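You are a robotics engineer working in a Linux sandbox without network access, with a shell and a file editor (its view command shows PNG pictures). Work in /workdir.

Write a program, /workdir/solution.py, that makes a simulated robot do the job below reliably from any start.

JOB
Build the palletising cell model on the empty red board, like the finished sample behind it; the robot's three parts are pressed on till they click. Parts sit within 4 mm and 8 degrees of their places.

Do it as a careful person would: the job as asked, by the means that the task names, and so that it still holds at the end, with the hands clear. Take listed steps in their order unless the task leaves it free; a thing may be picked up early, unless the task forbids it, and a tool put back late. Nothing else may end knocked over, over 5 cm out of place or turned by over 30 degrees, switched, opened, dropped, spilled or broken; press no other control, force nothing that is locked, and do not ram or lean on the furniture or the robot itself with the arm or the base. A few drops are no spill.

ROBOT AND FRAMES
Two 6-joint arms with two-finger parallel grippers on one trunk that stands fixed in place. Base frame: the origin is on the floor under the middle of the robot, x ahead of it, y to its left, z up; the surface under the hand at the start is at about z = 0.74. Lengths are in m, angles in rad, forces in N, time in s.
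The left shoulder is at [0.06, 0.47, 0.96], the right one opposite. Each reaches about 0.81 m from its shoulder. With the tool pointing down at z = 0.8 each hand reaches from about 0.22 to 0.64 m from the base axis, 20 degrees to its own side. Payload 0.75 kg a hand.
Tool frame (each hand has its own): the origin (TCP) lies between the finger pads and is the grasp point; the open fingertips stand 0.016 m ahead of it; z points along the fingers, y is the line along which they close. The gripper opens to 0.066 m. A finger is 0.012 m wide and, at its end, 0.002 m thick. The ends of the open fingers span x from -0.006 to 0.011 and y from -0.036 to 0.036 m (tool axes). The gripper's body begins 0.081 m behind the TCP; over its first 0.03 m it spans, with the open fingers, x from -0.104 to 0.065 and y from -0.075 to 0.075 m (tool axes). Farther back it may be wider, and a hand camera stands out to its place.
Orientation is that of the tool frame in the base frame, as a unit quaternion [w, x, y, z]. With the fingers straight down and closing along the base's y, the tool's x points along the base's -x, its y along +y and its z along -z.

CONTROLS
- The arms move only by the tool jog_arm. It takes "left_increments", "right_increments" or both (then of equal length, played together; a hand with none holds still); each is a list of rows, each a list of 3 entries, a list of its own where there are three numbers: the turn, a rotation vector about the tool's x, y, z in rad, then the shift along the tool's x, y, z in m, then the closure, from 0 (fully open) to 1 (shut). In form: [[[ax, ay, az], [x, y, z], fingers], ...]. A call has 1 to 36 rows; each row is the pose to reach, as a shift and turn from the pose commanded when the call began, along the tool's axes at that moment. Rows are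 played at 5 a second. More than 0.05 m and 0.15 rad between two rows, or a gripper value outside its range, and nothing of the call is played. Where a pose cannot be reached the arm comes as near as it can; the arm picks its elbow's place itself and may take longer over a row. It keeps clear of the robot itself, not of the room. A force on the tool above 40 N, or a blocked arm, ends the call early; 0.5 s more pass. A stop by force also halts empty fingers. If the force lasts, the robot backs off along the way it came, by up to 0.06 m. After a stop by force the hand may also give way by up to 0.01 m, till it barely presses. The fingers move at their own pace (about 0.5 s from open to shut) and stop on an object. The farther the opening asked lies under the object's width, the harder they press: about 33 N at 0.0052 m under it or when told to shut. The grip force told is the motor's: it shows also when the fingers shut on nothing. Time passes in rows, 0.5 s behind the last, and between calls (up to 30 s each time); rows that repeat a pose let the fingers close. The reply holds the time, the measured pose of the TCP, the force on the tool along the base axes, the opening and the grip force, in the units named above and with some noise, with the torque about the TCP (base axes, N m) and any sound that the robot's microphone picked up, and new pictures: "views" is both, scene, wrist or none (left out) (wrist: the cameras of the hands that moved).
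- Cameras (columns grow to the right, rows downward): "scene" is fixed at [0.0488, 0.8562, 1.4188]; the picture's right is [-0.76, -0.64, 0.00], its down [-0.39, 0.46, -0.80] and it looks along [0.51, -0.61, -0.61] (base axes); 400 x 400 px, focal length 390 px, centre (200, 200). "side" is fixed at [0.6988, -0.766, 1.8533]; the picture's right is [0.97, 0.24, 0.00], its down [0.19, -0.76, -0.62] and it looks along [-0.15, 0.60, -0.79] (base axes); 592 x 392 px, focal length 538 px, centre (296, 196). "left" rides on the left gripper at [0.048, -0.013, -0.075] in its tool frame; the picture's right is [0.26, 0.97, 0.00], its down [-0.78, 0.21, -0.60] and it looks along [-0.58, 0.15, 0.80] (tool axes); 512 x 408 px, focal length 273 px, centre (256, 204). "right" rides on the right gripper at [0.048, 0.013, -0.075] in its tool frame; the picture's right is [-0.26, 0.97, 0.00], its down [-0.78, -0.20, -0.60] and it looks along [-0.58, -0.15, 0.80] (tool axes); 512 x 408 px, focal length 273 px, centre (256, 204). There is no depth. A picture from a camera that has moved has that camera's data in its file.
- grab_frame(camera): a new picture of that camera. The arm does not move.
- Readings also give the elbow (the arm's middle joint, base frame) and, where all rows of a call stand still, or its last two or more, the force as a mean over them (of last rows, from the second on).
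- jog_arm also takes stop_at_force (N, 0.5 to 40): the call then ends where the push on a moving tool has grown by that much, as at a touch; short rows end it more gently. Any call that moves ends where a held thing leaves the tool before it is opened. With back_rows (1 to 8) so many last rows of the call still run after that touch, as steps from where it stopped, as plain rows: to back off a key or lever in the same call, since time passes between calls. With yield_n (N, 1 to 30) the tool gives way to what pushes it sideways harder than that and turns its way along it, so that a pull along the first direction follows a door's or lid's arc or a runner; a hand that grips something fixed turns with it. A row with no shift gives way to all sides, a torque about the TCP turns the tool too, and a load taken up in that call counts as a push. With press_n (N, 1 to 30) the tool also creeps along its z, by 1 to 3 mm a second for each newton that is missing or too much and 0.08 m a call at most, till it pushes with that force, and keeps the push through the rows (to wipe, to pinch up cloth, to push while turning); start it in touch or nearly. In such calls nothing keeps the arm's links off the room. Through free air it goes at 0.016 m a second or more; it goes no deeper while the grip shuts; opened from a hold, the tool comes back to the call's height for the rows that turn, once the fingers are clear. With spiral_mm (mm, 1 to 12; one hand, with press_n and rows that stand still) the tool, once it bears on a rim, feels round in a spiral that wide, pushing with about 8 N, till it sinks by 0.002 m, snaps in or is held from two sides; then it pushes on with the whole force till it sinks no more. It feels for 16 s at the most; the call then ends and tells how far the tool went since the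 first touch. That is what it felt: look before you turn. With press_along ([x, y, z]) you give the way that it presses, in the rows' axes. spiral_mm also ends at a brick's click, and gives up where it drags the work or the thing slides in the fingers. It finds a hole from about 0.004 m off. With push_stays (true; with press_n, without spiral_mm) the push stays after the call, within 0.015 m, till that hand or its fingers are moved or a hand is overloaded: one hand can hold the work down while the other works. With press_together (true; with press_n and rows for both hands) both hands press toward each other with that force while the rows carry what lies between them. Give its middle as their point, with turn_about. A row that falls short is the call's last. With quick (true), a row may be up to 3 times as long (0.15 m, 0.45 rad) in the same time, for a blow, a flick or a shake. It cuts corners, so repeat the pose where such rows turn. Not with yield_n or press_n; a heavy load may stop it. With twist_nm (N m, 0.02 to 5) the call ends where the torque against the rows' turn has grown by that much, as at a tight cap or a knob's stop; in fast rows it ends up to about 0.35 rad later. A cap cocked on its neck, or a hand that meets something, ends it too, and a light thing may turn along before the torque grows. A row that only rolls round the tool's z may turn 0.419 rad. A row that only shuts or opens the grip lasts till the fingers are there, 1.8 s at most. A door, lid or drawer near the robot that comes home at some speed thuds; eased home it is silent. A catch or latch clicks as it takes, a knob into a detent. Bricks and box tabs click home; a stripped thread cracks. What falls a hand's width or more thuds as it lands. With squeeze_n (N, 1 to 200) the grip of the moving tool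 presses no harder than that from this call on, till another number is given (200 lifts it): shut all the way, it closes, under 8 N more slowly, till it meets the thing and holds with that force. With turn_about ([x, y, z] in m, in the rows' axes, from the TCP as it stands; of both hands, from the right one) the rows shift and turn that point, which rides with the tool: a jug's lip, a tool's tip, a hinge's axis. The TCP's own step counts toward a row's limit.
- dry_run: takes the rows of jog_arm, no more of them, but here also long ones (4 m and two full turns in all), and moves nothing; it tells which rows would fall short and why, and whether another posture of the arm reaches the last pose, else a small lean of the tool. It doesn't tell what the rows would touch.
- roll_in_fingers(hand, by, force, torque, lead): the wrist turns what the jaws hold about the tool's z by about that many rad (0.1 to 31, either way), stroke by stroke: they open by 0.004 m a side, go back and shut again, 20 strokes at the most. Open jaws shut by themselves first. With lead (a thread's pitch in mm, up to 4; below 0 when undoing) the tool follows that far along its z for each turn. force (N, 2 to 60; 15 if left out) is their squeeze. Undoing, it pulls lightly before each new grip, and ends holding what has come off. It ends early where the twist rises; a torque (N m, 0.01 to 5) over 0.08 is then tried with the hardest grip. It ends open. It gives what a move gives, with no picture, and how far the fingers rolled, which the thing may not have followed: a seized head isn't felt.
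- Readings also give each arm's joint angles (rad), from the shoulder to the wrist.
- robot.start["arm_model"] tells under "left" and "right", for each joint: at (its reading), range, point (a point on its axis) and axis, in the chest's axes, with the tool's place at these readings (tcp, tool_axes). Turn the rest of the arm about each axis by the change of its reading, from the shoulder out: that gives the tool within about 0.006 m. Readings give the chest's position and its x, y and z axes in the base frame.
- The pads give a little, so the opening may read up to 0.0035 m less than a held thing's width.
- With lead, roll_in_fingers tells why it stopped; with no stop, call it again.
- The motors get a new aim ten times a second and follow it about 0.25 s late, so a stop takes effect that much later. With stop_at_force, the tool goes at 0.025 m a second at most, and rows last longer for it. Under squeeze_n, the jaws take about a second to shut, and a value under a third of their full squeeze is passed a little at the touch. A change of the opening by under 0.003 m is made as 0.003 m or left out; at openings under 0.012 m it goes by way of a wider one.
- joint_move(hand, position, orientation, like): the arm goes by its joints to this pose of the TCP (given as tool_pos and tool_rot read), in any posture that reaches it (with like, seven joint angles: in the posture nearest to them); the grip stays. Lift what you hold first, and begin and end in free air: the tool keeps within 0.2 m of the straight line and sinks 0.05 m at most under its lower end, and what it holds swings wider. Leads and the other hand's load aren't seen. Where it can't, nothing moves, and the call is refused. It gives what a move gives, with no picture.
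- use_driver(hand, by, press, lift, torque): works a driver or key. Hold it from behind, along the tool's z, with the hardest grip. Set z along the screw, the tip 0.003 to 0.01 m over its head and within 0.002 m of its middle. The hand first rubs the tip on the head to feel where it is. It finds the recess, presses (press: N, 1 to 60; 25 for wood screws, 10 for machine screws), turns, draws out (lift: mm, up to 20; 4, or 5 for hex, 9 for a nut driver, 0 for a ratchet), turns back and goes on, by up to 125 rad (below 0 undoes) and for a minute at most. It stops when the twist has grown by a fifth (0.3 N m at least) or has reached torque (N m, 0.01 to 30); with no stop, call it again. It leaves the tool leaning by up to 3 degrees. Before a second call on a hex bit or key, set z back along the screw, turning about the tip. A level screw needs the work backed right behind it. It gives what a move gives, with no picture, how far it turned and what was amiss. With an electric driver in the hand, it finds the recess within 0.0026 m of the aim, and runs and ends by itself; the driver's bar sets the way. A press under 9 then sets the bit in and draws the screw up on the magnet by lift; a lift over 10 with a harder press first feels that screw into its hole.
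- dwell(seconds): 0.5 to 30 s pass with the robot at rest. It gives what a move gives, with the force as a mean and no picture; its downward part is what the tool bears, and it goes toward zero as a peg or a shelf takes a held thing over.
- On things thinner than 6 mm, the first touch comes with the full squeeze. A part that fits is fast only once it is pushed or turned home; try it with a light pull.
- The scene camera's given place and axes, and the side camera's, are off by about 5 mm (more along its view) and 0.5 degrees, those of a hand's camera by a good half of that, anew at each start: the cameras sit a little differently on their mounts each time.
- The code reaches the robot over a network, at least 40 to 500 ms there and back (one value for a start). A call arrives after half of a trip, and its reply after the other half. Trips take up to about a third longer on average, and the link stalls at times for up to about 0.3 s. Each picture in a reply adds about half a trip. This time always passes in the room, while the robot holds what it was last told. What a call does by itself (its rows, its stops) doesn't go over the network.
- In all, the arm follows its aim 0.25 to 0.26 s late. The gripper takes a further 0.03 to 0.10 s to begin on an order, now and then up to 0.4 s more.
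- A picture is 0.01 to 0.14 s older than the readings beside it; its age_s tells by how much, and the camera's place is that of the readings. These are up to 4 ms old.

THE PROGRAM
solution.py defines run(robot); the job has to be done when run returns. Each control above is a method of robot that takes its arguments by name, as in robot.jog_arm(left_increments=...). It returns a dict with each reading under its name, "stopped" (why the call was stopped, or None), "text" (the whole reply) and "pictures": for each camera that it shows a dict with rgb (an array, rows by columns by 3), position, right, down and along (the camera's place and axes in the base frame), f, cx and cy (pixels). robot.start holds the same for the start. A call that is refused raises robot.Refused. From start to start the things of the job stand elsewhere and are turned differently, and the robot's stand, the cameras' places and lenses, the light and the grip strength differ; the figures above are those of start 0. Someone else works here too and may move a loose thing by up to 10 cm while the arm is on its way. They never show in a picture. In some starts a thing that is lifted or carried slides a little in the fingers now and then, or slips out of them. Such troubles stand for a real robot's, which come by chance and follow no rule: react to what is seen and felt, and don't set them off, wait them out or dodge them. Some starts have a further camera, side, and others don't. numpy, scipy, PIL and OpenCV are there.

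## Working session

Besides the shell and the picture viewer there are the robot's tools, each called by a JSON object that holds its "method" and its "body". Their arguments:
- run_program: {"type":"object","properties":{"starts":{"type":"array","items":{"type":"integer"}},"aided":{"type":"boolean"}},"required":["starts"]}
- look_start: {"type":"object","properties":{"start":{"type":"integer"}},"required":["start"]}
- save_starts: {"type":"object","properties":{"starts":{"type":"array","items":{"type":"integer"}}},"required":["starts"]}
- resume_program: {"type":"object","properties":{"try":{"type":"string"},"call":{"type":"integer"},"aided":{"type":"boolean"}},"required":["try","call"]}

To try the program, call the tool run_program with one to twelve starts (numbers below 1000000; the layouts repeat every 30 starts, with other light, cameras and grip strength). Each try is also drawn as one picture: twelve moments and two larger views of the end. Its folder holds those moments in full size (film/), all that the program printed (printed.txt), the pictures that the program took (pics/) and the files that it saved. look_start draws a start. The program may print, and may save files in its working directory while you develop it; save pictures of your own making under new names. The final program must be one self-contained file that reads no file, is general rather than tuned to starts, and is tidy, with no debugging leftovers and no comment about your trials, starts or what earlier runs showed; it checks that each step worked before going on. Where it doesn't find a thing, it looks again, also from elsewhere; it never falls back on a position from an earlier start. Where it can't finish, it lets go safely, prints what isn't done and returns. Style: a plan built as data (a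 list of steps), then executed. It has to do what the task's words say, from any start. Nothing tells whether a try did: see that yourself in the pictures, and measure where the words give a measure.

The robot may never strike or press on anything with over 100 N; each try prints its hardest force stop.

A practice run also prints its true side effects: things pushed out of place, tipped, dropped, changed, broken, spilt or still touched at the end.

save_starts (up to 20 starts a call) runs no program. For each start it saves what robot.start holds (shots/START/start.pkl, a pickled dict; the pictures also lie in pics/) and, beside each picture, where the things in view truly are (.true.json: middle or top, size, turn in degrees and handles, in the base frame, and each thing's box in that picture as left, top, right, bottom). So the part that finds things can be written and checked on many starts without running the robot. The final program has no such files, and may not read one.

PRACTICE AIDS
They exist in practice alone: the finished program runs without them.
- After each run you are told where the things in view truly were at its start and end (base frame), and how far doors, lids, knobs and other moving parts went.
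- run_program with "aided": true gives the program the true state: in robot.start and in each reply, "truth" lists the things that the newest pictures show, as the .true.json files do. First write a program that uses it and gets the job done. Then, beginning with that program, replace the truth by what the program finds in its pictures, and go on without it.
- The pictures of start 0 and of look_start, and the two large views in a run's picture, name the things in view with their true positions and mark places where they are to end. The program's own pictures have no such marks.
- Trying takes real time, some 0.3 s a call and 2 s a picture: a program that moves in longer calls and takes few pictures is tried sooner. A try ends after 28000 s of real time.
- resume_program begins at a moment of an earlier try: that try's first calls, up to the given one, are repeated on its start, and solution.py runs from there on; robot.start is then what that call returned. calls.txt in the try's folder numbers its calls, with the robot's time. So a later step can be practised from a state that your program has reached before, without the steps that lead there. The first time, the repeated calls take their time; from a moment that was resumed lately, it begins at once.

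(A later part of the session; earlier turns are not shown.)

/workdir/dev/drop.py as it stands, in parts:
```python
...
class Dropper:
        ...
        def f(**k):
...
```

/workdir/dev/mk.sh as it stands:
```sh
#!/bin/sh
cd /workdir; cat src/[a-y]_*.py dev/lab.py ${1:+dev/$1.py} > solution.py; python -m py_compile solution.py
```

{"method": "run_program", "body": {"starts": [200,201,202,203,204,205,206,207,208,209]}}

```text
start 200: the program ran to its end; ended at 4191 s after 1431 calls; force stops 0; side effects: model forearm is still touched; picture: runs/037_start200/film.png
truly, at the start (base frame, m): model board middle [0.464, -0.058, 0.755], turned 79.0 degrees; magazine post middle [0.555, 0.352, 0.798], turned -85.0 degrees; model fence middle [0.575, -0.292, 0.789], turned 2.0 degrees; magazine post middle [0.559, 0.304, 0.798], turned -85.0 degrees; model fence middle [0.576, -0.342, 0.789], turned 2.0 degrees; magazine post middle [0.564, 0.257, 0.798], turned -85.0 degrees; model fence middle [0.578, -0.392, 0.789], turned 2.0 degrees; model beacon middle [0.568, 0.209, 0.798], turned -85.0 degrees; model pallet middle [0.415, -0.326, 0.748], turned -56.0 degrees; model cabinet middle [0.641, 0.244, 0.783], turned -168.0 degrees; model wheel middle [0.461, 0.205, 0.752], turned 74.0 degrees; model wheel middle [0.291, 0.266, 0.752], turned 170.0 degrees; model wheel middle [0.669, 0.335, 0.752], turned -136.0 degrees; model wheel middle [0.472, 0.332, 0.752], turned -13.0 degrees; model wheel middle [0.461, 0.41, 0.752], turned -44.0 degrees; robot base middle [0.43, -0.481, 0.763], turned -36.0 degrees
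truly, at the end (base frame, m): model board middle [0.464, -0.058, 0.755], turned 79.0 degrees; magazine post middle [0.504, -0.159, 0.806], turned -116.0 degrees; model fence middle [0.472, 0.097, 0.797], turned 169.0 degrees; magazine post middle [0.495, -0.205, 0.806], turned -40.0 degrees; model fence middle [0.388, 0.016, 0.797], turned 79.0 degrees; magazine post middle [0.459, -0.174, 0.806], turned 78.0 degrees; model fence middle [0.366, -0.079, 0.797], turned 79.0 degrees; model beacon middle [0.403, 0.095, 0.806], turned 18.0 degrees; model pallet middle [0.518, 0.031, 0.764], turned 79.0 degrees; model cabinet middle [0.369, -0.17, 0.799], turned 79.0 degrees; model wheel middle [0.485, -0.179, 0.782], turned 61.0 degrees; model wheel middle [0.486, -0.18, 0.83], turned 22.0 degrees; model wheel middle [0.541, 0.028, 0.784], turned -115.0 degrees; model wheel middle [0.494, 0.037, 0.784], turned 165.0 degrees; model wheel middle [0.486, -0.18, 0.806], turned -85.0 degrees; robot base middle [0.496, -0.077, 0.78], turned 79.0 degrees
magazine wheel 3: the wheel does not lie as it seemed to
(test drop)
post 1: there is nothing between the fingers
(test drop)
fence 3: there is nothing between the fingers
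(test drop)
forearm: there is nothing between the fingers
Not done: forearm

start 201: the program ran to its end; ended at 2250 s after 1004 calls; force stops 0; side effects: none; picture: runs/037_start201/film.png
truly, at the start (base frame, m): model board middle [0.458, 0.064, 0.755], turned -92.0 degrees; magazine post middle [0.584, 0.461, 0.798], turned -93.0 degrees; model fence middle [0.605, -0.176, 0.789], turned -8.0 degrees; magazine post middle [0.582, 0.413, 0.798], turned -93.0 degrees; model fence middle [0.599, -0.225, 0.789], turned -8.0 degrees; magazine post middle [0.579, 0.365, 0.798], turned -93.0 degrees; model fence middle [0.592, -0.275, 0.789], turned -8.0 degrees; model beacon middle [0.577, 0.317, 0.798], turned -93.0 degrees; model pallet middle [0.44, -0.169, 0.748], turned -76.0 degrees; model cabinet middle [0.628, 0.101, 0.783], turned 139.0 degrees; model wheel middle [0.288, 0.24, 0.752], turned -152.0 degrees; model wheel middle [0.625, 0.214, 0.752], turned -14.0 degrees; model wheel middle [0.447, 0.329, 0.752], turned 17.0 degrees; model wheel middle [0.456, 0.476, 0.752], turned 161.0 degrees; model wheel middle [0.376, 0.322, 0.752], turned 38.0 degrees; robot base middle [0.711, -0.344, 0.763], turned 23.0 degrees
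truly, at the end (base frame, m): model board middle [0.458, 0.064, 0.755], turned -92.0 degrees; magazine post middle [0.403, 0.157, 0.806], turned -137.0 degrees; model fence middle [0.551, 0.101, 0.797], turned 88.0 degrees; magazine post middle [0.444, 0.179, 0.806], turned -88.0 degrees; model fence middle [0.548, 0.003, 0.797], turned 88.0 degrees; magazine post middle [0.404, 0.204, 0.806], turned -90.0 degrees; model fence middle [0.475, -0.091, 0.797], turned -2.0 degrees; model beacon middle [0.544, -0.077, 0.806], turned 132.0 degrees; model pallet middle [0.42, -0.033, 0.764], turned 88.0 degrees; model cabinet middle [0.534, 0.189, 0.799], turned -92.0 degrees; model wheel middle [0.418, 0.179, 0.806], turned -150.0 degrees; model wheel middle [0.416, 0.18, 0.782], turned 149.0 degrees; model wheel middle [0.396, -0.033, 0.784], turned -152.0 degrees; model wheel middle [0.442, -0.034, 0.784], turned -56.0 degrees; model wheel middle [0.417, 0.179, 0.83], turned 29.0 degrees; robot base middle [0.424, 0.077, 0.78], turned -92.0 degrees
(test drop)
magazine wheel 1: there is nothing between the fingers
pallet wheel 1: the wheel does not lie as it seemed to
(test drop)
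beacon: there is nothing between the fingers
(test drop)
cabinet: there is nothing between the fingers
The model is built.

start 202: the program ran to its end; ended at 2980 s after 1148 calls; force stops 0; side effects: none; picture: runs/037_start202/film.png
truly, at the start (base frame, m): model board middle [0.423, 0.037, 0.755], turned 90.0 degrees; magazine post middle [0.465, 0.417, 0.798], turned -67.0 degrees; model fence middle [0.542, -0.196, 0.789], turned 5.0 degrees; magazine post middle [0.483, 0.373, 0.798], turned -67.0 degrees; model fence middle [0.547, -0.245, 0.789], turned 5.0 degrees; magazine post middle [0.502, 0.329, 0.798], turned -67.0 degrees; model fence middle [0.551, -0.295, 0.789], turned 5.0 degrees; model beacon middle [0.521, 0.285, 0.798], turned -67.0 degrees; model pallet middle [0.358, -0.219, 0.748], turned 122.0 degrees; model cabinet middle [0.555, 0.541, 0.783], turned 34.0 degrees; model wheel middle [0.29, 0.292, 0.752], turned 121.0 degrees; model wheel middle [0.285, 0.45, 0.752], turned -145.0 degrees; model wheel middle [0.327, 0.372, 0.752], turned 99.0 degrees; model wheel middle [0.363, 0.493, 0.752], turned -14.0 degrees; model wheel middle [0.601, 0.24, 0.752], turned -60.0 degrees; robot base middle [0.556, -0.407, 0.763], turned -48.0 degrees
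truly, at the end (base frame, m): model board middle [0.423, 0.037, 0.755], turned 90.0 degrees; magazine post middle [0.482, -0.101, 0.806], turned 62.0 degrees; model fence middle [0.33, 0.094, 0.797], turned 90.0 degrees; magazine post middle [0.441, -0.077, 0.806], turned 106.0 degrees; model fence middle [0.399, 0.191, 0.797], turned 0.0 degrees; magazine post middle [0.482, -0.054, 0.806], turned 105.0 degrees; model fence middle [0.331, -0.004, 0.797], turned 90.0 degrees; model beacon middle [0.332, 0.175, 0.806], turned -104.0 degrees; model pallet middle [0.457, 0.136, 0.764], turned -90.0 degrees; model cabinet middle [0.352, -0.092, 0.799], turned 90.0 degrees; model wheel middle [0.468, -0.077, 0.83], turned -105.0 degrees; model wheel middle [0.47, -0.077, 0.806], turned 2.0 degrees; model wheel middle [0.467, -0.078, 0.782], turned -102.0 degrees; model wheel middle [0.433, 0.135, 0.784], turned 19.0 degrees; model wheel middle [0.481, 0.136, 0.784], turned 117.0 degrees; robot base middle [0.458, 0.026, 0.78], turned 90.0 degrees
(test drop)
pallet wheel 1: there is nothing between the fingers
(test drop)
base: there is nothing between the fingers
cabinet: the cabinet does not lie in the fingers as it seemed to
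base: there is no room to take the base that way
The model is built.

start 203: the program ran to its end; ended at 2340 s after 1056 calls; force stops 0; side effects: none; picture: runs/037_start203/film.png
truly, at the start (base frame, m): model board middle [0.518, 0.068, 0.755], turned -88.0 degrees; magazine post middle [0.61, 0.448, 0.798], turned -95.0 degrees; model fence middle [0.649, -0.183, 0.789], turned 0.0 degrees; magazine post middle [0.606, 0.4, 0.798], turned -95.0 degrees; model fence middle [0.649, -0.233, 0.789], turned 0.0 degrees; magazine post middle [0.602, 0.352, 0.798], turned -95.0 degrees; model fence middle [0.649, -0.283, 0.789], turned 0.0 degrees; model beacon middle [0.598, 0.305, 0.798], turned -95.0 degrees; model pallet middle [0.477, -0.2, 0.748], turned 95.0 degrees; model cabinet middle [0.356, 0.046, 0.783], turned -104.0 degrees; model wheel middle [0.425, 0.512, 0.752], turned -134.0 degrees; model wheel middle [0.734, 0.484, 0.752], turned -121.0 degrees; model wheel middle [0.347, 0.12, 0.752], turned -80.0 degrees; model wheel middle [0.503, 0.309, 0.752], turned -32.0 degrees; model wheel middle [0.498, 0.452, 0.752], turned 48.0 degrees; robot base middle [0.632, -0.399, 0.763], turned 178.0 degrees
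truly, at the end (base frame, m): model board middle [0.519, 0.068, 0.755], turned -88.0 degrees; magazine post middle [0.455, 0.204, 0.806], turned -105.0 degrees; model fence middle [0.609, 0.112, 0.797], turned 92.0 degrees; magazine post middle [0.496, 0.182, 0.806], turned -118.0 degrees; model fence middle [0.613, 0.013, 0.797], turned 92.0 degrees; magazine post middle [0.457, 0.157, 0.806], turned -29.0 degrees; model fence middle [0.546, -0.085, 0.797], turned -178.0 degrees; model beacon middle [0.613, -0.067, 0.806], turned -164.0 degrees; model pallet middle [0.487, -0.031, 0.764], turned 92.0 degrees; model cabinet middle [0.585, 0.199, 0.799], turned -88.0 degrees; model wheel middle [0.469, 0.181, 0.806], turned -63.0 degrees; model wheel middle [0.512, -0.03, 0.784], turned -169.0 degrees; model wheel middle [0.464, -0.031, 0.784], turned 12.0 degrees; model wheel middle [0.47, 0.181, 0.83], turned 74.0 degrees; model wheel middle [0.469, 0.181, 0.782], turned -23.0 degrees; robot base middle [0.483, 0.079, 0.78], turned -88.0 degrees
magazine wheel 1: the wheel does not lie as it seemed to
(test drop)
magazine wheel 2: there is nothing between the fingers
(test drop)
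pallet wheel 2: there is nothing between the fingers
(test drop)
fence 3: there is nothing between the fingers
The model is built.

start 204: the program ran to its end; ended at 2910 s after 1074 calls; force stops 0; side effects: model wheel on the floor; picture: runs/037_start204/film.png
truly, at the start (base frame, m): model board middle [0.438, 0.03, 0.755], turned 18.0 degrees; magazine post middle [0.547, 0.421, 0.798], turned -65.0 degrees; model fence middle [0.537, -0.239, 0.789], turned 26.0 degrees; magazine post middle [0.567, 0.377, 0.798], turned -65.0 degrees; model fence middle [0.56, -0.284, 0.789], turned 26.0 degrees; magazine post middle [0.587, 0.334, 0.798], turned -65.0 degrees; model fence middle [0.582, -0.329, 0.789], turned 26.0 degrees; model beacon middle [0.608, 0.291, 0.798], turned -65.0 degrees; model pallet middle [0.368, -0.183, 0.748], turned -76.0 degrees; model cabinet middle [0.508, 0.552, 0.783], turned 145.0 degrees; model wheel middle [0.275, 0.257, 0.752], turned 50.0 degrees; model wheel middle [0.412, 0.25, 0.752], turned -137.0 degrees; model wheel middle [0.43, 0.378, 0.752], turned 11.0 degrees; model wheel middle [0.357, 0.333, 0.752], turned 137.0 degrees; model wheel middle [0.351, 0.462, 0.752], turned -129.0 degrees; robot base middle [0.422, -0.305, 0.763], turned -92.0 degrees
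truly, at the end (base frame, m): model board middle [0.438, 0.03, 0.755], turned 18.0 degrees; magazine post middle [0.369, -0.054, 0.806], turned 123.0 degrees; model fence middle [0.579, 0.098, 0.797], turned 108.0 degrees; magazine post middle [0.324, -0.068, 0.806], turned -38.0 degrees; model fence middle [0.466, 0.135, 0.797], turned 18.0 degrees; magazine post middle [0.334, -0.023, 0.806], turned -133.0 degrees; model fence middle [0.372, 0.105, 0.797], turned 18.0 degrees; model beacon middle [0.542, 0.157, 0.806], turned 153.0 degrees; model pallet middle [0.542, 0.026, 0.764], turned -162.0 degrees; model cabinet middle [0.295, 0.059, 0.799], turned 18.0 degrees; model wheel middle [0.367, -0.348, 0.021], turned -60.0 degrees; model wheel middle [0.343, -0.049, 0.782], turned 66.0 degrees; model wheel middle [0.534, 0.049, 0.784], turned 159.0 degrees; model wheel middle [0.341, -0.048, 0.83], turned -124.0 degrees; model wheel middle [0.342, -0.049, 0.806], turned -56.0 degrees; robot base middle [0.438, -0.007, 0.78], turned 18.0 degrees
(test drop)
magazine wheel 2: there is nothing between the fingers
(test drop)
post 1: there is nothing between the fingers
(test drop)
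fence 1: there is nothing between the fingers
Not done: pallet wheel 2, forearm

start 205: the program ran to its end; ended at 1864 s after 773 calls; force stops 0; side effects: none; picture: runs/037_start205/film.png
truly, at the start (base frame, m): model board middle [0.489, 0.023, 0.755], turned -91.0 degrees; magazine post middle [0.596, 0.394, 0.798], turned -83.0 degrees; model fence middle [0.635, -0.256, 0.789], turned 20.0 degrees; magazine post middle [0.602, 0.346, 0.798], turned -83.0 degrees; model fence middle [0.652, -0.303, 0.789], turned 20.0 degrees; magazine post middle [0.608, 0.299, 0.798], turned -83.0 degrees; model fence middle [0.67, -0.35, 0.789], turned 20.0 degrees; model beacon middle [0.615, 0.251, 0.798], turned -83.0 degrees; model pallet middle [0.501, -0.234, 0.748], turned -67.0 degrees; model cabinet middle [0.648, 0.139, 0.783], turned -118.0 degrees; model wheel middle [0.531, 0.498, 0.752], turned -177.0 degrees; model wheel middle [0.357, 0.479, 0.752], turned -149.0 degrees; model wheel middle [0.402, 0.346, 0.752], turned -90.0 degrees; model wheel middle [0.324, 0.058, 0.752], turned 84.0 degrees; model wheel middle [0.531, 0.29, 0.752], turned -9.0 degrees; robot base middle [0.533, -0.447, 0.763], turned 7.0 degrees
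truly, at the end (base frame, m): model board middle [0.489, 0.023, 0.755], turned -91.0 degrees; magazine post middle [0.432, 0.115, 0.806], turned -32.0 degrees; model fence middle [0.508, -0.132, 0.797], turned -1.0 degrees; magazine post middle [0.473, 0.138, 0.806], turned -136.0 degrees; model fence middle [0.58, -0.037, 0.797], turned 89.0 degrees; magazine post middle [0.433, 0.162, 0.806], turned -136.0 degrees; model fence middle [0.581, 0.061, 0.797], turned 89.0 degrees; model beacon middle [0.577, -0.117, 0.806], turned 119.0 degrees; model pallet middle [0.452, -0.075, 0.764], turned -91.0 degrees; model cabinet middle [0.563, 0.15, 0.799], turned -91.0 degrees; model wheel middle [0.445, 0.139, 0.806], turned 126.0 degrees; model wheel middle [0.476, -0.075, 0.784], turned -18.0 degrees; model wheel middle [0.446, 0.139, 0.83], turned -102.0 degrees; model wheel middle [0.446, 0.139, 0.782], turned 96.0 degrees; model wheel middle [0.428, -0.074, 0.784], turned 48.0 degrees; robot base middle [0.454, 0.035, 0.78], turned -91.0 degrees
cabinet: the cabinet does not lie as it seemed to
forearm: the arm did not get there
The model is built.

start 206: the program ran to its end; ended at 2454 s after 932 calls; force stops 0; side effects: none; picture: runs/037_start206/film.png
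truly, at the start (base frame, m): model board middle [0.449, 0.028, 0.755], turned -89.0 degrees; magazine post middle [0.541, 0.485, 0.798], turned -94.0 degrees; model fence middle [0.566, -0.222, 0.789], turned 7.0 degrees; magazine post middle [0.538, 0.437, 0.798], turned -94.0 degrees; model fence middle [0.572, -0.272, 0.789], turned 7.0 degrees; magazine post middle [0.534, 0.389, 0.798], turned -94.0 degrees; model fence middle [0.578, -0.322, 0.789], turned 7.0 degrees; model beacon middle [0.531, 0.341, 0.798], turned -94.0 degrees; model pallet middle [0.435, -0.236, 0.748], turned 60.0 degrees; model cabinet middle [0.608, -0.067, 0.783], turned 16.0 degrees; model wheel middle [0.271, 0.134, 0.752], turned -59.0 degrees; model wheel middle [0.703, 0.365, 0.752], turned -105.0 degrees; model wheel middle [0.368, 0.317, 0.752], turned -14.0 degrees; model wheel middle [0.307, 0.402, 0.752], turned 85.0 degrees; model wheel middle [0.58, 0.26, 0.752], turned -178.0 degrees; robot base middle [0.617, -0.438, 0.763], turned -3.0 degrees
truly, at the end (base frame, m): model board middle [0.449, 0.029, 0.755], turned -89.0 degrees; magazine post middle [0.388, 0.166, 0.806], turned -135.0 degrees; model fence middle [0.54, 0.07, 0.797], turned 91.0 degrees; magazine post middle [0.389, 0.119, 0.806], turned -168.0 degrees; model fence middle [0.542, -0.028, 0.797], turned 91.0 degrees; magazine post middle [0.429, 0.143, 0.806], turned -133.0 degrees; model fence middle [0.474, -0.125, 0.797], turned 1.0 degrees; model beacon middle [0.541, -0.108, 0.806], turned -77.0 degrees; model pallet middle [0.416, -0.07, 0.764], turned -89.0 degrees; model cabinet middle [0.519, 0.158, 0.799], turned -89.0 degrees; model wheel middle [0.402, 0.142, 0.782], turned -68.0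 degrees; model wheel middle [0.392, -0.071, 0.784], turned -108.0 degrees; model wheel middle [0.402, 0.143, 0.83], turned -47.0 degrees; model wheel middle [0.439, -0.07, 0.784], turned -161.0 degrees; model wheel middle [0.401, 0.143, 0.806], turned -158.0 degrees; robot base middle [0.414, 0.04, 0.78], turned -89.0 degrees
(test drop)
post 3: there is nothing between the fingers
(test drop)
beacon: there is nothing between the fingers
cabinet: the cabinet does not lie as it seemed to
(test drop)
cabinet: there is nothing between the fingers
The model is built.

start 207: the program ran to its end; ended at 2146 s after 972 calls; force stops 0; side effects: none; picture: runs/037_start207/film.png
truly, at the start (base frame, m): model board middle [0.441, 0.105, 0.755], turned -162.0 degrees; magazine post middle [0.565, 0.487, 0.798], turned -90.0 degrees; model fence middle [0.594, -0.17, 0.789], turned -1.0 degrees; magazine post middle [0.565, 0.439, 0.798], turned -90.0 degrees; model fence middle [0.594, -0.22, 0.789], turned -1.0 degrees; magazine post middle [0.565, 0.391, 0.798], turned -90.0 degrees; model fence middle [0.593, -0.27, 0.789], turned -1.0 degrees; model beacon middle [0.565, 0.343, 0.798], turned -90.0 degrees; model pallet middle [0.465, -0.213, 0.748], turned -12.0 degrees; model cabinet middle [0.465, 0.421, 0.783], turned -60.0 degrees; model wheel middle [0.315, 0.491, 0.752], turned 130.0 degrees; model wheel middle [0.647, 0.395, 0.752], turned -168.0 degrees; model wheel middle [0.36, 0.387, 0.752], turned -139.0 degrees; model wheel middle [0.492, 0.302, 0.752], turned -92.0 degrees; model wheel middle [0.382, 0.495, 0.752], turned -172.0 degrees; robot base middle [0.312, -0.343, 0.763], turned 86.0 degrees
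truly, at the end (base frame, m): model board middle [0.441, 0.105, 0.755], turned -162.0 degrees; magazine post middle [0.624, 0.2, 0.754], turned 168.0 degrees; model fence middle [0.508, 0.03, 0.797], turned 18.0 degrees; magazine post middle [0.546, 0.157, 0.806], turned 33.0 degrees; model fence middle [0.302, 0.037, 0.797], turned 108.0 degrees; magazine post middle [0.556, 0.203, 0.806], turned -81.0 degrees; model fence middle [0.414, 0.0, 0.797], turned 18.0 degrees; model beacon middle [0.338, -0.023, 0.806], turned -132.0 degrees; model pallet middle [0.337, 0.108, 0.764], turned 18.0 degrees; model cabinet middle [0.586, 0.075, 0.799], turned -162.0 degrees; model wheel middle [0.535, 0.182, 0.782], turned 23.0 degrees; model wheel middle [0.33, 0.131, 0.784], turned 39.0 degrees; model wheel middle [0.345, 0.086, 0.784], turned -97.0 degrees; model wheel middle [0.537, 0.184, 0.806], turned 30.0 degrees; model wheel middle [0.537, 0.184, 0.83], turned -3.0 degrees; robot base middle [0.442, 0.142, 0.78], turned -162.0 degrees
(test drop)
post 1: there is nothing between the fingers
Not done: post 3

start 208: the program ran to its end; ended at 2050 s after 982 calls; force stops 0; side effects: none; picture: runs/037_start208/film.png
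truly, at the start (base frame, m): model board middle [0.438, 0.061, 0.755], turned -92.0 degrees; magazine post middle [0.552, 0.459, 0.798], turned -92.0 degrees; model fence middle [0.536, -0.222, 0.789], turned 2.0 degrees; magazine post middle [0.55, 0.411, 0.798], turned -92.0 degrees; model fence middle [0.537, -0.272, 0.789], turned 2.0 degrees; magazine post middle [0.548, 0.363, 0.798], turned -92.0 degrees; model fence middle [0.539, -0.321, 0.789], turned 2.0 degrees; model beacon middle [0.547, 0.315, 0.798], turned -92.0 degrees; model pallet middle [0.317, -0.202, 0.748], turned -109.0 degrees; model cabinet middle [0.629, 0.261, 0.783], turned 35.0 degrees; model wheel middle [0.323, 0.458, 0.752], turned 53.0 degrees; model wheel middle [0.462, 0.447, 0.752], turned -51.0 degrees; model wheel middle [0.605, 0.145, 0.752], turned 126.0 degrees; model wheel middle [0.476, 0.329, 0.752], turned 23.0 degrees; model wheel middle [0.277, 0.126, 0.752], turned 106.0 degrees; robot base middle [0.407, -0.445, 0.763], turned -12.0 degrees
truly, at the end (base frame, m): model board middle [0.438, 0.061, 0.755], turned -92.0 degrees; magazine post middle [0.383, 0.201, 0.806], turned -136.0 degrees; model fence middle [0.531, 0.098, 0.797], turned 88.0 degrees; magazine post middle [0.423, 0.176, 0.806], turned 118.0 degrees; model fence middle [0.529, 0.001, 0.797], turned 89.0 degrees; magazine post middle [0.382, 0.154, 0.806], turned -47.0 degrees; model fence middle [0.456, -0.094, 0.797], turned -1.0 degrees; model beacon middle [0.524, -0.079, 0.806], turned -31.0 degrees; model pallet middle [0.4, -0.036, 0.764], turned -92.0 degrees; model cabinet middle [0.513, 0.187, 0.799], turned -91.0 degrees; model wheel middle [0.395, 0.178, 0.83], turned 1.0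 degrees; model wheel middle [0.425, -0.038, 0.784], turned 57.0 degrees; model wheel middle [0.394, 0.178, 0.782], turned -99.0 degrees; model wheel middle [0.378, -0.034, 0.784], turned 94.0 degrees; model wheel middle [0.396, 0.178, 0.806], turned 107.0 degrees; robot base middle [0.403, 0.074, 0.78], turned -91.0 degrees
upper arm: the upper arm does not lie as it seemed to
(test drop)
upper arm: test drop
(test drop)
The model is built.

start 209: the program ran to its end; ended at 2451 s after 974 calls; force stops 0; side effects: none; picture: runs/037_start209/film.png
truly, at the start (base frame, m): model board middle [0.526, 0.083, 0.755], turned -93.0 degrees; magazine post middle [0.561, 0.462, 0.798], turned -88.0 degrees; model fence middle [0.589, -0.139, 0.789], turned 0.0 degrees; magazine post middle [0.563, 0.414, 0.798], turned -88.0 degrees; model fence middle [0.589, -0.189, 0.789], turned 0.0 degrees; magazine post middle [0.564, 0.366, 0.798], turned -88.0 degrees; model fence middle [0.59, -0.239, 0.789], turned 0.0 degrees; model beacon middle [0.566, 0.318, 0.798], turned -88.0 degrees; model pallet middle [0.455, -0.189, 0.748], turned -44.0 degrees; model cabinet middle [0.424, 0.381, 0.783], turned 70.0 degrees; model wheel middle [0.689, 0.577, 0.752], turned -46.0 degrees; model wheel middle [0.409, 0.305, 0.752], turned 63.0 degrees; model wheel middle [0.34, 0.14, 0.752], turned 15.0 degrees; model wheel middle [0.495, 0.603, 0.752], turned 29.0 degrees; model wheel middle [0.746, 0.398, 0.752], turned -160.0 degrees; robot base middle [0.694, -0.196, 0.763], turned 148.0 degrees
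truly, at the end (base frame, m): model board middle [0.526, 0.083, 0.755], turned -93.0 degrees; magazine post middle [0.515, 0.199, 0.806], turned -122.0 degrees; model fence middle [0.62, 0.118, 0.797], turned -93.0 degrees; magazine post middle [0.473, 0.178, 0.806], turned -109.0 degrees; model fence middle [0.655, 0.013, 0.758], turned 87.0 degrees; magazine post middle [0.476, 0.225, 0.806], turned -96.0 degrees; model fence middle [0.539, -0.071, 0.797], turned -3.0 degrees; model beacon middle [0.608, -0.06, 0.806], turned -36.0 degrees; model pallet middle [0.486, -0.013, 0.764], turned -93.0 degrees; model cabinet middle [0.605, 0.207, 0.799], turned -93.0 degrees; model wheel middle [0.51, -0.014, 0.784], turned -113.0 degrees; model wheel middle [0.488, 0.2, 0.83], turned 135.0 degrees; model wheel middle [0.488, 0.201, 0.782], turned 43.0 degrees; model wheel middle [0.488, 0.201, 0.806], turned -14.0 degrees; model wheel middle [0.461, -0.011, 0.784], turned -135.0 degrees; robot base middle [0.492, 0.097, 0.78], turned -93.0 degrees
(test drop)
post 3: there is nothing between the fingers
(test drop)
post 2: there is nothing between the fingers
cabinet: the cabinet does not lie as it seemed to
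(test drop)
fence 2: there is nothing between the fingers
Not done: fence 2
```

```bash
cd /workdir; for r in 207 209 200; do echo == $r; grep -n "DROP\|trace\|next_pick\|! " runs/037_start$r/log.txt | grep -v "> next_pick" | awk '/DROP/{n++} {a[NR]=$0; if(/DROP/)last=NR} END{for(i=last;i<=NR&&i<last+22;i++)print a[i]}' | cut -c1-150; done
```

```text
== 207
151:[184 371s c60 w416]  DROP left_increments 3 6
153:[184 375s c60 w416] ! put Trouble('there is nothing between the fingers')
159:[190 381s c63 w423]   trace post [39] q 0.24 share 0.65 n 25 [628.6 227.1 764.3] [0.45, 0.71, 0.54]
161:[192 390s c67 w433]   trace post [40] q 0.69 share 0.92 n 80 [625.1 218.1 752.9] [-0.65, -0.74, 0.17]
163:[196 402s c75 w452]   trace post [40, 41] q 0.74 share 0.92 n 79 [625.3 218.7 753.4] [-0.66, -0.73, 0.19]
166:[196 402s c77 w455] < next_pick ('post 1', 'post@[562.7 458.5 798.1]', np.float64(0.7), 'Put')
206:[243 514s c90 w555] < next_pick ('post 2', 'post@[562.4 410.5 798. ]', np.float64(0.6), 'Put')
265:[321 677s c107 w692] < next_pick ('pallet', 'pallet@[ 473.3 -195.9  747.9]', np.float64(1.4), 'Put')
291:[362 758s c114 w757] < next_pick ('pallet wheel 1', 'wheel@[356.6 402.8 752.3]', np.float64(0.1), 'Put')
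317:[396 825s c118 w801] < next_pick ('pallet wheel 2', 'wheel@[643.1 416.  752.2]', np.float64(0.5), 'Put')
344:[432 893s c124 w849] < next_pick ('base', 'base@[ 320.6 -329.2  763.6]', np.float64(2.5), 'Put')
353:[438 910s c127 w865] < next_pick ('base', 'base@[ 320.5 -328.9  763.6]', np.float64(2.5), 'Put')
376:[471 977s c132 w912] < next_pick ('base', 'base@[345.8 -75.1 765.1]', np.float64(0.5), 'Put')
417:[514 1072s c140 w1018] < next_pick ('beacon', 'beacon@[562.7 361.3 797.9]', np.float64(0.0), 'Put')
457:[559 1161s c152 w1112] < next_pick ('cabinet', 'cabinet@[462.2 437.5 783. ]', np.float64(1.5), 'Put')
464:[570 1184s c155 w1132] < next_pick ('cabinet', 'cabinet@[462.3 437.1 782.9]', np.float64(1.5), 'Put')
506:[611 1273s c166 w1225] < next_pick ('fence 1', 'fence@[ 600.4 -152.2  788.8]', np.float64(1.0), 'Put')
542:[656 1363s c175 w1312] < next_pick ('fence 2', 'fence@[ 600.1 -252.   789. ]', np.float64(0.2), 'Put')
576:[694 1443s c184 w1389] < next_pick ('fence 3', 'fence@[ 599.2 -202.1  788.7]', np.float64(0.2), 'Put')
611:[730 1520s c195 w1461] < next_pick ('upper arm', 'upper arm@[ 311.3 -140.5  757.8]', np.float64(3.5), 'Pass')
659:[799 1678s c211 w1600] < next_pick ('forearm', 'forearm@[ 602.4 -382.8  756.6]', np.float64(4.4), 'Pass')
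749:[903 1928s c249 w1827]   trace post [175] q 0.70 share 0.94 n 55 [628.2 220.4 748.6] [-0.66, -0.72, 0.21]
== 209
555:[620 1478s c211 w1447]  DROP left_increments 6 14
557:[620 1482s c211 w1447] ! put Trouble('there is nothing between the fingers')
565:[628 1494s c217 w1463]   trace fence [135] q 0.81 share 0.85 n 180 [662.8  19.5 757.6] [0.93, -0.05, -0.35]
568:[638 1519s c228 w1496]   trace fence [135, 136] q 0.86 share 0.92 n 184 [662.7  20.6 757.9] [0.93, -0.05, -0.36]
571:[638 1519s c228 w1496] < next_pick ('fence 3', 'fence@[ 599.3 -232.1  788.7]', np.float64(0.5), 'Put')
605:[675 1607s c237 w1562] < next_pick ('base', 'base@[ 703.7 -189.   763.7]', np.float64(3.6), 'Put')
631:[709 1684s c242 w1617] < next_pick ('base', 'base@[329.8  45.  764.4]', np.float64(0.1), 'Put')
687:[757 1795s c261 w1746] < next_pick ('upper arm', 'upper arm@[ 335.1 -219.3  757.4]', np.float64(4.0), 'Pass')
734:[819 1962s c277 w1903] < next_pick ('forearm', 'forearm@[ 509.  -388.4  755.8]', np.float64(4.4), 'Pass')
826:[918 2228s c308 w2126]   trace fence [186] q 0.79 share 0.86 n 135 [664.8  21.1 758.1] [0.94, -0.04, -0.35]
830:[923 2248s c320 w2153]   trace fence [186, 187] q 0.84 share 0.92 n 131 [664.5  20.1 758.3] [0.93, -0.04, -0.35]
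868:[942 2314s c330 w2200]   trace fence [192] q 0.75 share 0.82 n 133 [664.9  21.  757.9] [0.93, -0.04, -0.35]
872:[947 2333s c343 w2231]   trace fence [192, 193] q 0.83 share 0.93 n 130 [664.4  20.1 758.4] [0.93, -0.05, -0.35]
910:[966 2402s c355 w2280]   trace fence [198] q 0.77 share 0.84 n 134 [664.8  21.1 757.8] [0.94, -0.04, -0.35]
913:[971 2421s c367 w2306]   trace fence [198, 199] q 0.83 share 0.91 n 131 [664.4  20.  758.3] [0.93, -0.05, -0.35]
== 200
948:[1177 3172s c299 w2673]  DROP right_increments 4 14
950:[1177 3176s c299 w2673] ! put Trouble('there is nothing between the fingers')
956:[1182 3183s c301 w2680]   trace forearm [217] q 0.16 share 0.58 n 6 [380.1 110.7 853.2] [-0.06, 0.83, 0.55]
960:[1186 3191s c304 w2688]   trace forearm [218] q 0.12 share 0.25 n 183 [362.7  25.4 892.3] [-0.35, 0.39, 0.85]
962:[1188 3199s c306 w2695]   trace forearm [219] q 0.11 share 0.24 n 72 [393.8  63.  821.6] [0.37, 0.62, 0.69]
964:[1190 3206s c311 w2704]   trace forearm [220] q 0.33 share 0.58 n 70 [ 489.1 -251.2  870.9] [0.14, -0.25, 0.96]
967:[1192 3214s c320 w2719]   trace forearm [220, 221] q 0.26 share 0.51 n 40 [ 425.2 -352.2  827.8] [-0.65, 0.72, 0.25]
970:[1194 3229s c332 w2739]   trace forearm [220, 221, 222] q 0.35 share 0.62 n 52 [ 442.  -552.2  816.7] [-0.35, -0.61, 0.71]
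973:[1196 3249s c339 w2757]   trace forearm [221, 222, 223] q 0.32 share 0.65 n 24 [305.3 -87.3 827.8] [-0.61, -0.62, -0.49]
976:[1199 3262s c343 w2768]   trace forearm [224] q 0.31 share 0.62 n 47 [438.7  42.2 882.4] [-0.85, -0.06, 0.53]
979:[1201 3274s c348 w2779]   trace forearm [224, 225] q 0.27 share 0.50 n 62 [ 482.4 -242.4  862.5] [-0.0, -0.3, -0.95]
981:[1203 3284s c356 w2792]   trace forearm [224, 225, 226] q 0.34 share 0.77 n 12 [227.4  -8.9 776.7] [-0.01, -0.31, -0.95]
983:[1205 3300s c363 w2808]   trace forearm [225, 226, 227] q 0.12 share 0.12 n 31 [500.1 -78.6 882.8] [-0.06, -0.08, 1.0]
985:[1207 3310s c367 w2819]   trace forearm [228] q 0.07 share 0.19 n 45 [406.1  90.5 799.1] [0.7, -0.38, -0.6]
988:[1210 3323s c370 w2828]   trace forearm [229] q 0.07 share 0.16 n 208 [ 525.3 -130.   933.3] [-0.44, -0.84, 0.3]
990:[1212 3329s c372 w2833]   trace forearm [230] q 0.09 share 0.35 n 11 [437.1  68.  838.4] [-0.08, 0.32, 0.95]
993:[1214 3336s c376 w2841]   trace forearm [231] q 0.19 share 0.41 n 86 [457.8  21.7 855.3] [-0.02, -0.14, 0.99]
996:[1216 3345s c381 w2851]   trace forearm [232] q 0.12 share 0.24 n 153 [222.  288.1 780.3] [0.13, 0.27, -0.95]
998:[1218 3355s c384 w2860]   trace forearm [233] q -0.00 share 0.00 n 0 [417.2 228.  816.3] [-0.35, 0.82, 0.44]
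1001:[1220 3363s c387 w2867]   trace forearm [234] q 0.21 share 0.44 n 52 [487.   -2.9 825.8] [0.78, 0.62, 0.09]
1003:[1222 3371s c390 w2874]   trace forearm [235] q 0.06 share 0.15 n 127 [ 223.4 -499.2  756.4] [-0.89, -0.44, -0.14]
1006:[1224 3380s c392 w2880]   trace forearm [236] q 0.10 share 0.30 n 36 [477.8  70.  831.1] [-0.44, 0.9, -0.1]
```

```bash
cd /workdir && sed -n 925,956p runs/037_start200/log.txt | cut -c1-170; python - <<'E'
import cv2,numpy as np
r='/workdir/runs/037_start200/'
ims=[cv2.imread(r+f'v{n}.jpg') for n in (215,216,217,218,219,220)]
ims=[cv2.resize(i,(512,408)) if i is not None else np.zeros((408,512,3),np.uint8) for i in ims]
cv2.imwrite('/workdir/view/a.png',np.vstack([np.hstack(ims[:3]),np.hstack(ims[3:])]))
E
```

```text
[1147 3096s c295 w2626]  > ease forearm@[330.1  89.8 766.9]
[1153 3108s c295 w2633] > next_pick
[1153 3108s c295 w2633] < next_pick ('forearm', 'forearm@[330.3  89.5 767.4]', np.float64(1.2), 'Put')
[1153 3108s c295 w2633] > audit
[1154 3110s c295 w2634]  MISS l [ 0.4 -1.5  4.2] of [-0.  0. 15.] F [ 3.  -7.7  0.1] lag [-0.1 -0.8 -1.  -1.2  2.4  0.9]
[1158 3122s c296 w2641]  v213 l board True 0.89 n613 [ 0.   0.  -0.1  0.7 -0.4 -0.3] 
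[1158 3122s c296 w2641]  v213 l wheel True 0.96 n92 [-0.1  0.1 -0.1 -0.3 -0.3 -0.1] 
[1158 3122s c296 w2641]  v213 l wheel True 0.94 n71 [ 0.   0.  -0.2  0.  -0.3 -0.1] 
[1158 3122s c296 w2641]  holds wheel True [ 0.2  0.5 89.7  0.   0.9 -0. ]
[1158 3122s c296 w2641]  holds wheel True [ -0.6  -0.5 -60.5   0.3   0.8   0. ]
[1158 3122s c296 w2641] < audit True
[1158 3122s c296 w2641] > pick forearm@[330.4  89.4 767.4] right pad[ 0.   0.  30.3] z[ 0.2  0.  -1. ] w29 c0.5
[1166 3149s c297 w2655]  v214 r board True 0.73 n836 [-0.5 -0.2 -0.4 -1.4 -0.2  2. ] 
[1166 3149s c297 w2655]  v214 r rod rack True 0.93 n103 [ 0.2 -0.1  0.  -0.2  0.3  1.4] 
[1166 3149s c297 w2655]  v214 r forearm True 0.92/0.92 n244 [ 0.1 -0.1 -1.7 -1.7  1.  -1.9] 
[1170 3157s c298 w2660]  v215 r board True 0.75 n537 [-0.5 -0.2 -0.4 -1.2 -1.   1. ] 
[1170 3157s c298 w2660]  v215 r rod rack True 0.89 n121 [ 0.2 -0.1  0.2 -0.8  0.6  1.3] 
[1170 3157s c298 w2660]  v215 r forearm True 0.86 n299 [ 0.1 -0.   0.1  0.3  0.1 -0.2] 
[1172 3163s c298 w2663]  take width 29.0 pad off [-0.1  0.4  0.5] tilt 10
[1175 3169s c298 w2667]  v216 r board True 0.73 n520 [-0.1  0.2 -0.  -1.4  0.7  1.8] 
[1175 3169s c299 w2668]  v216 r rod rack True 0.91 n80 [-0.   0.  -0.1  0.6 -0.5 -0.3] 
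[1175 3169s c299 w2668]  v216 r forearm True 0.89 n310 [-0.  -0.1  0.  -0.1 -0.2 -0.9] 
[1175 3169s c299 w2668] > put forearm@[331.1  89.7 817.6]
[1177 3172s c299 w2673]  DROP right_increments 4 14
[1177 3176s c299 w2673]  TEXT jog_arm ['heard: thud', 'test drop; the commanded pose is now the measured one']
[1177 3176s c299 w2673] ! put Trouble('there is nothing between the fingers')
[1177 3176s c299 w2673] > recover
[1178 3178s c299 w2674]  > hunt
[1178 3178s c299 w2674]   > move_joints
[1182 3183s c299 w2678]   v217 r board True 0.89 n602 [-0.  -0.   0.2  1.4  0.6 -0.1] 
[1182 3183s c300 w2678]   v217 r rod rack True 0.90 n119 [ 0.   0.  -0.   0.3 -0.1  0.1] 
[1182 3183s c301 w2680]   trace forearm [217] q 0.16 share 0.58 n 6 [380.1 110.7 853.2] [-0.06, 0.83, 0.55]
```

View /workdir/view/a.png

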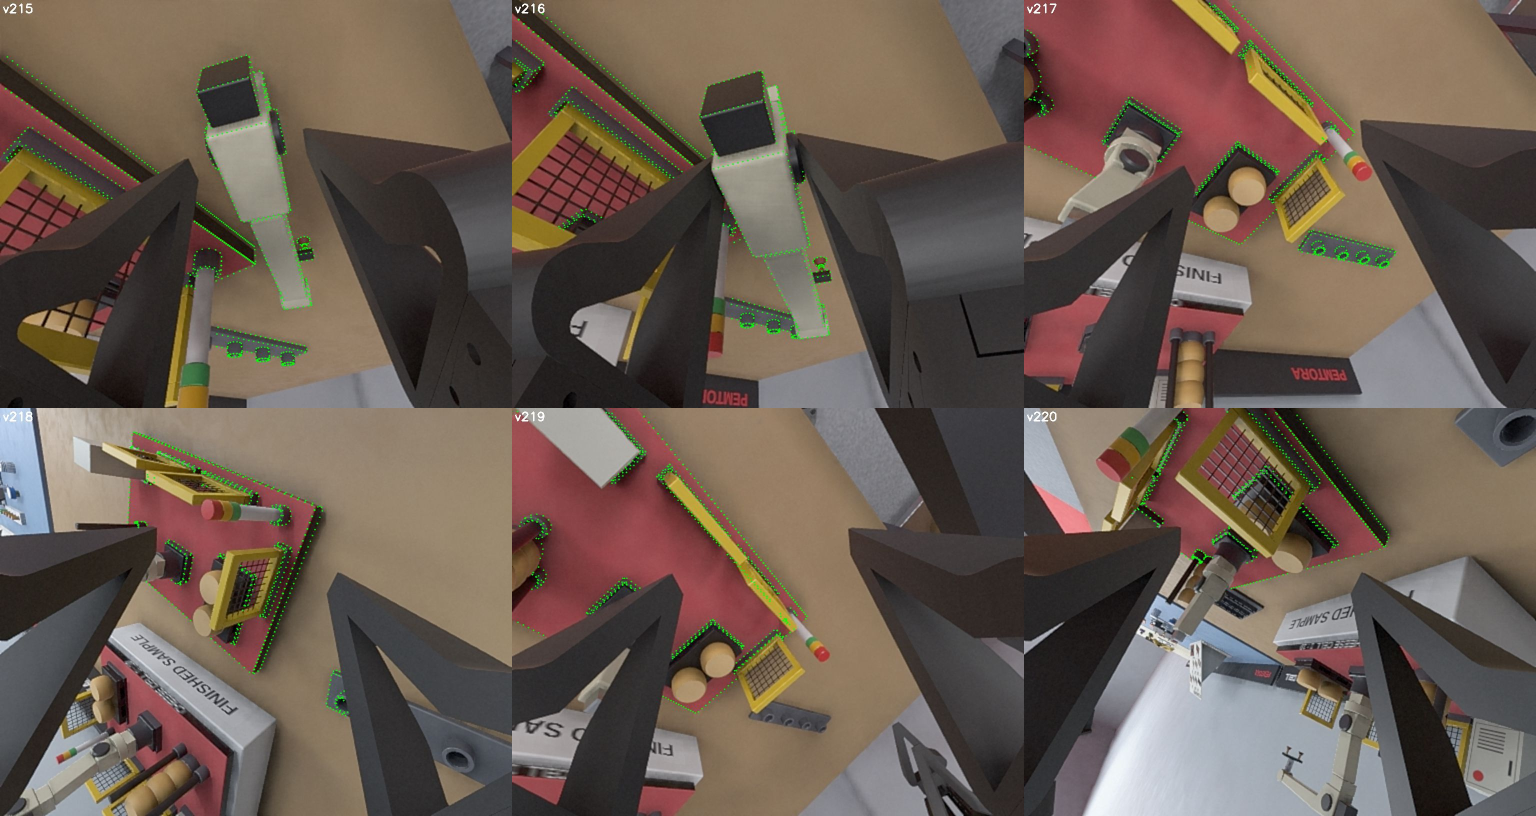

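```bash
cd /workdir && python - <<'E'
import cv2,numpy as np,glob
out=[]
for r in (200,207,209):
    im=cv2.imread(f'/workdir/runs/037_start{r}/film.png');print(im.shape)
    h=im.shape[0];out.append(cv2.resize(im[int(h*.55):],None,fx=.75,fy=.75))
cv2.imwrite('/workdir/view/a.png',np.vstack(out))
E
ls runs/037_start200/film
```

```text
(1000, 1280, 3)
(1000, 1280, 3)
(1000, 1280, 3)
00_0s.png
01_110s.png
02_183s.png
03_369s.png
04_710s.png
05_1099s.png
06_1357s.png
07_1861s.png
08_2538s.png
09_3300s.png
10_3664s.png
11_4191s.png
```

View /workdir/view/a.png

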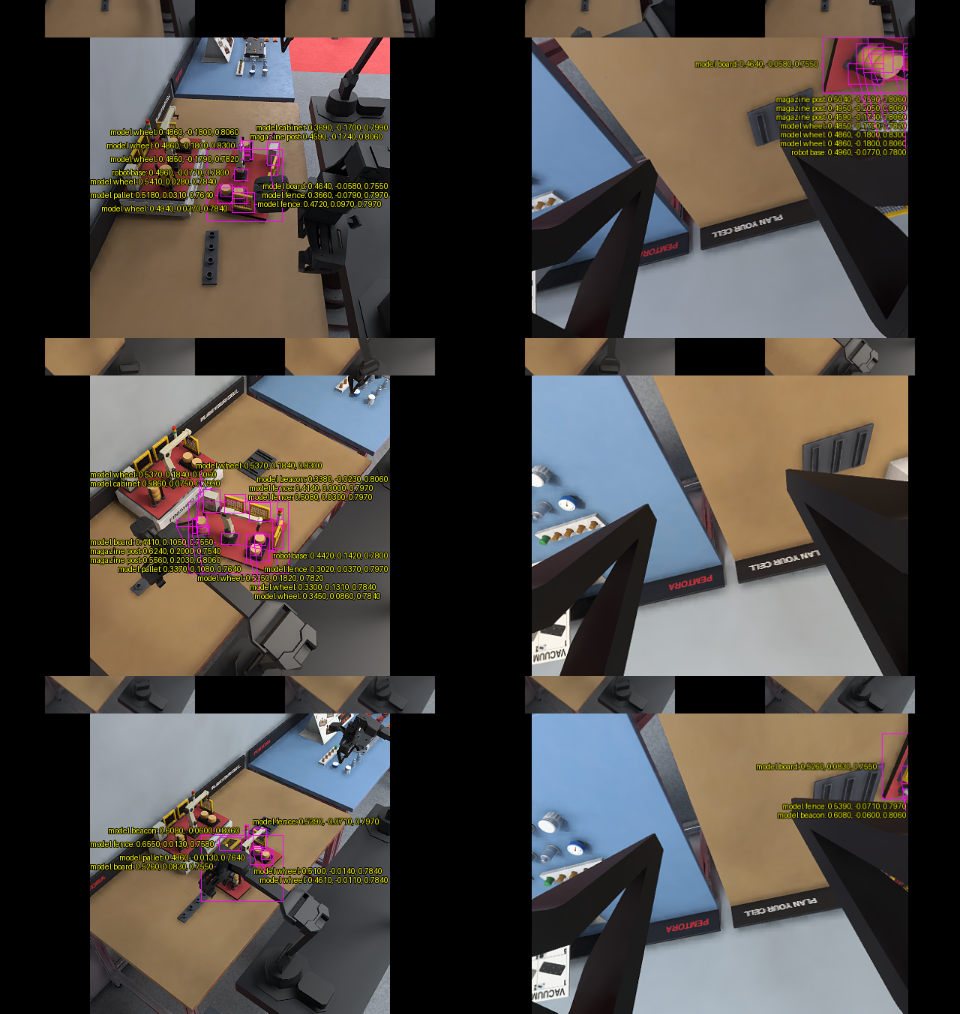

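```bash
cd /workdir && sh dev/mk.sh; cat > dev/chk.py <<'E'
# chk.py RUNPREFIX : checks true end places if the run folder holds them
import sys,glob,os
for d in sorted(glob.glob(f'/workdir/runs/{sys.argv[1]}*')):print(d,[f for f in os.listdir(d) if not f.startswith(('v','s0','s1'))]);break
E
python dev/chk.py 037
```

```text
/workdir/runs/037_start200 ['log.txt', 'film', 'calls.txt', 'solution.py', 'lay.pkl', 'printed.txt', 'pics', 'film.png']
```

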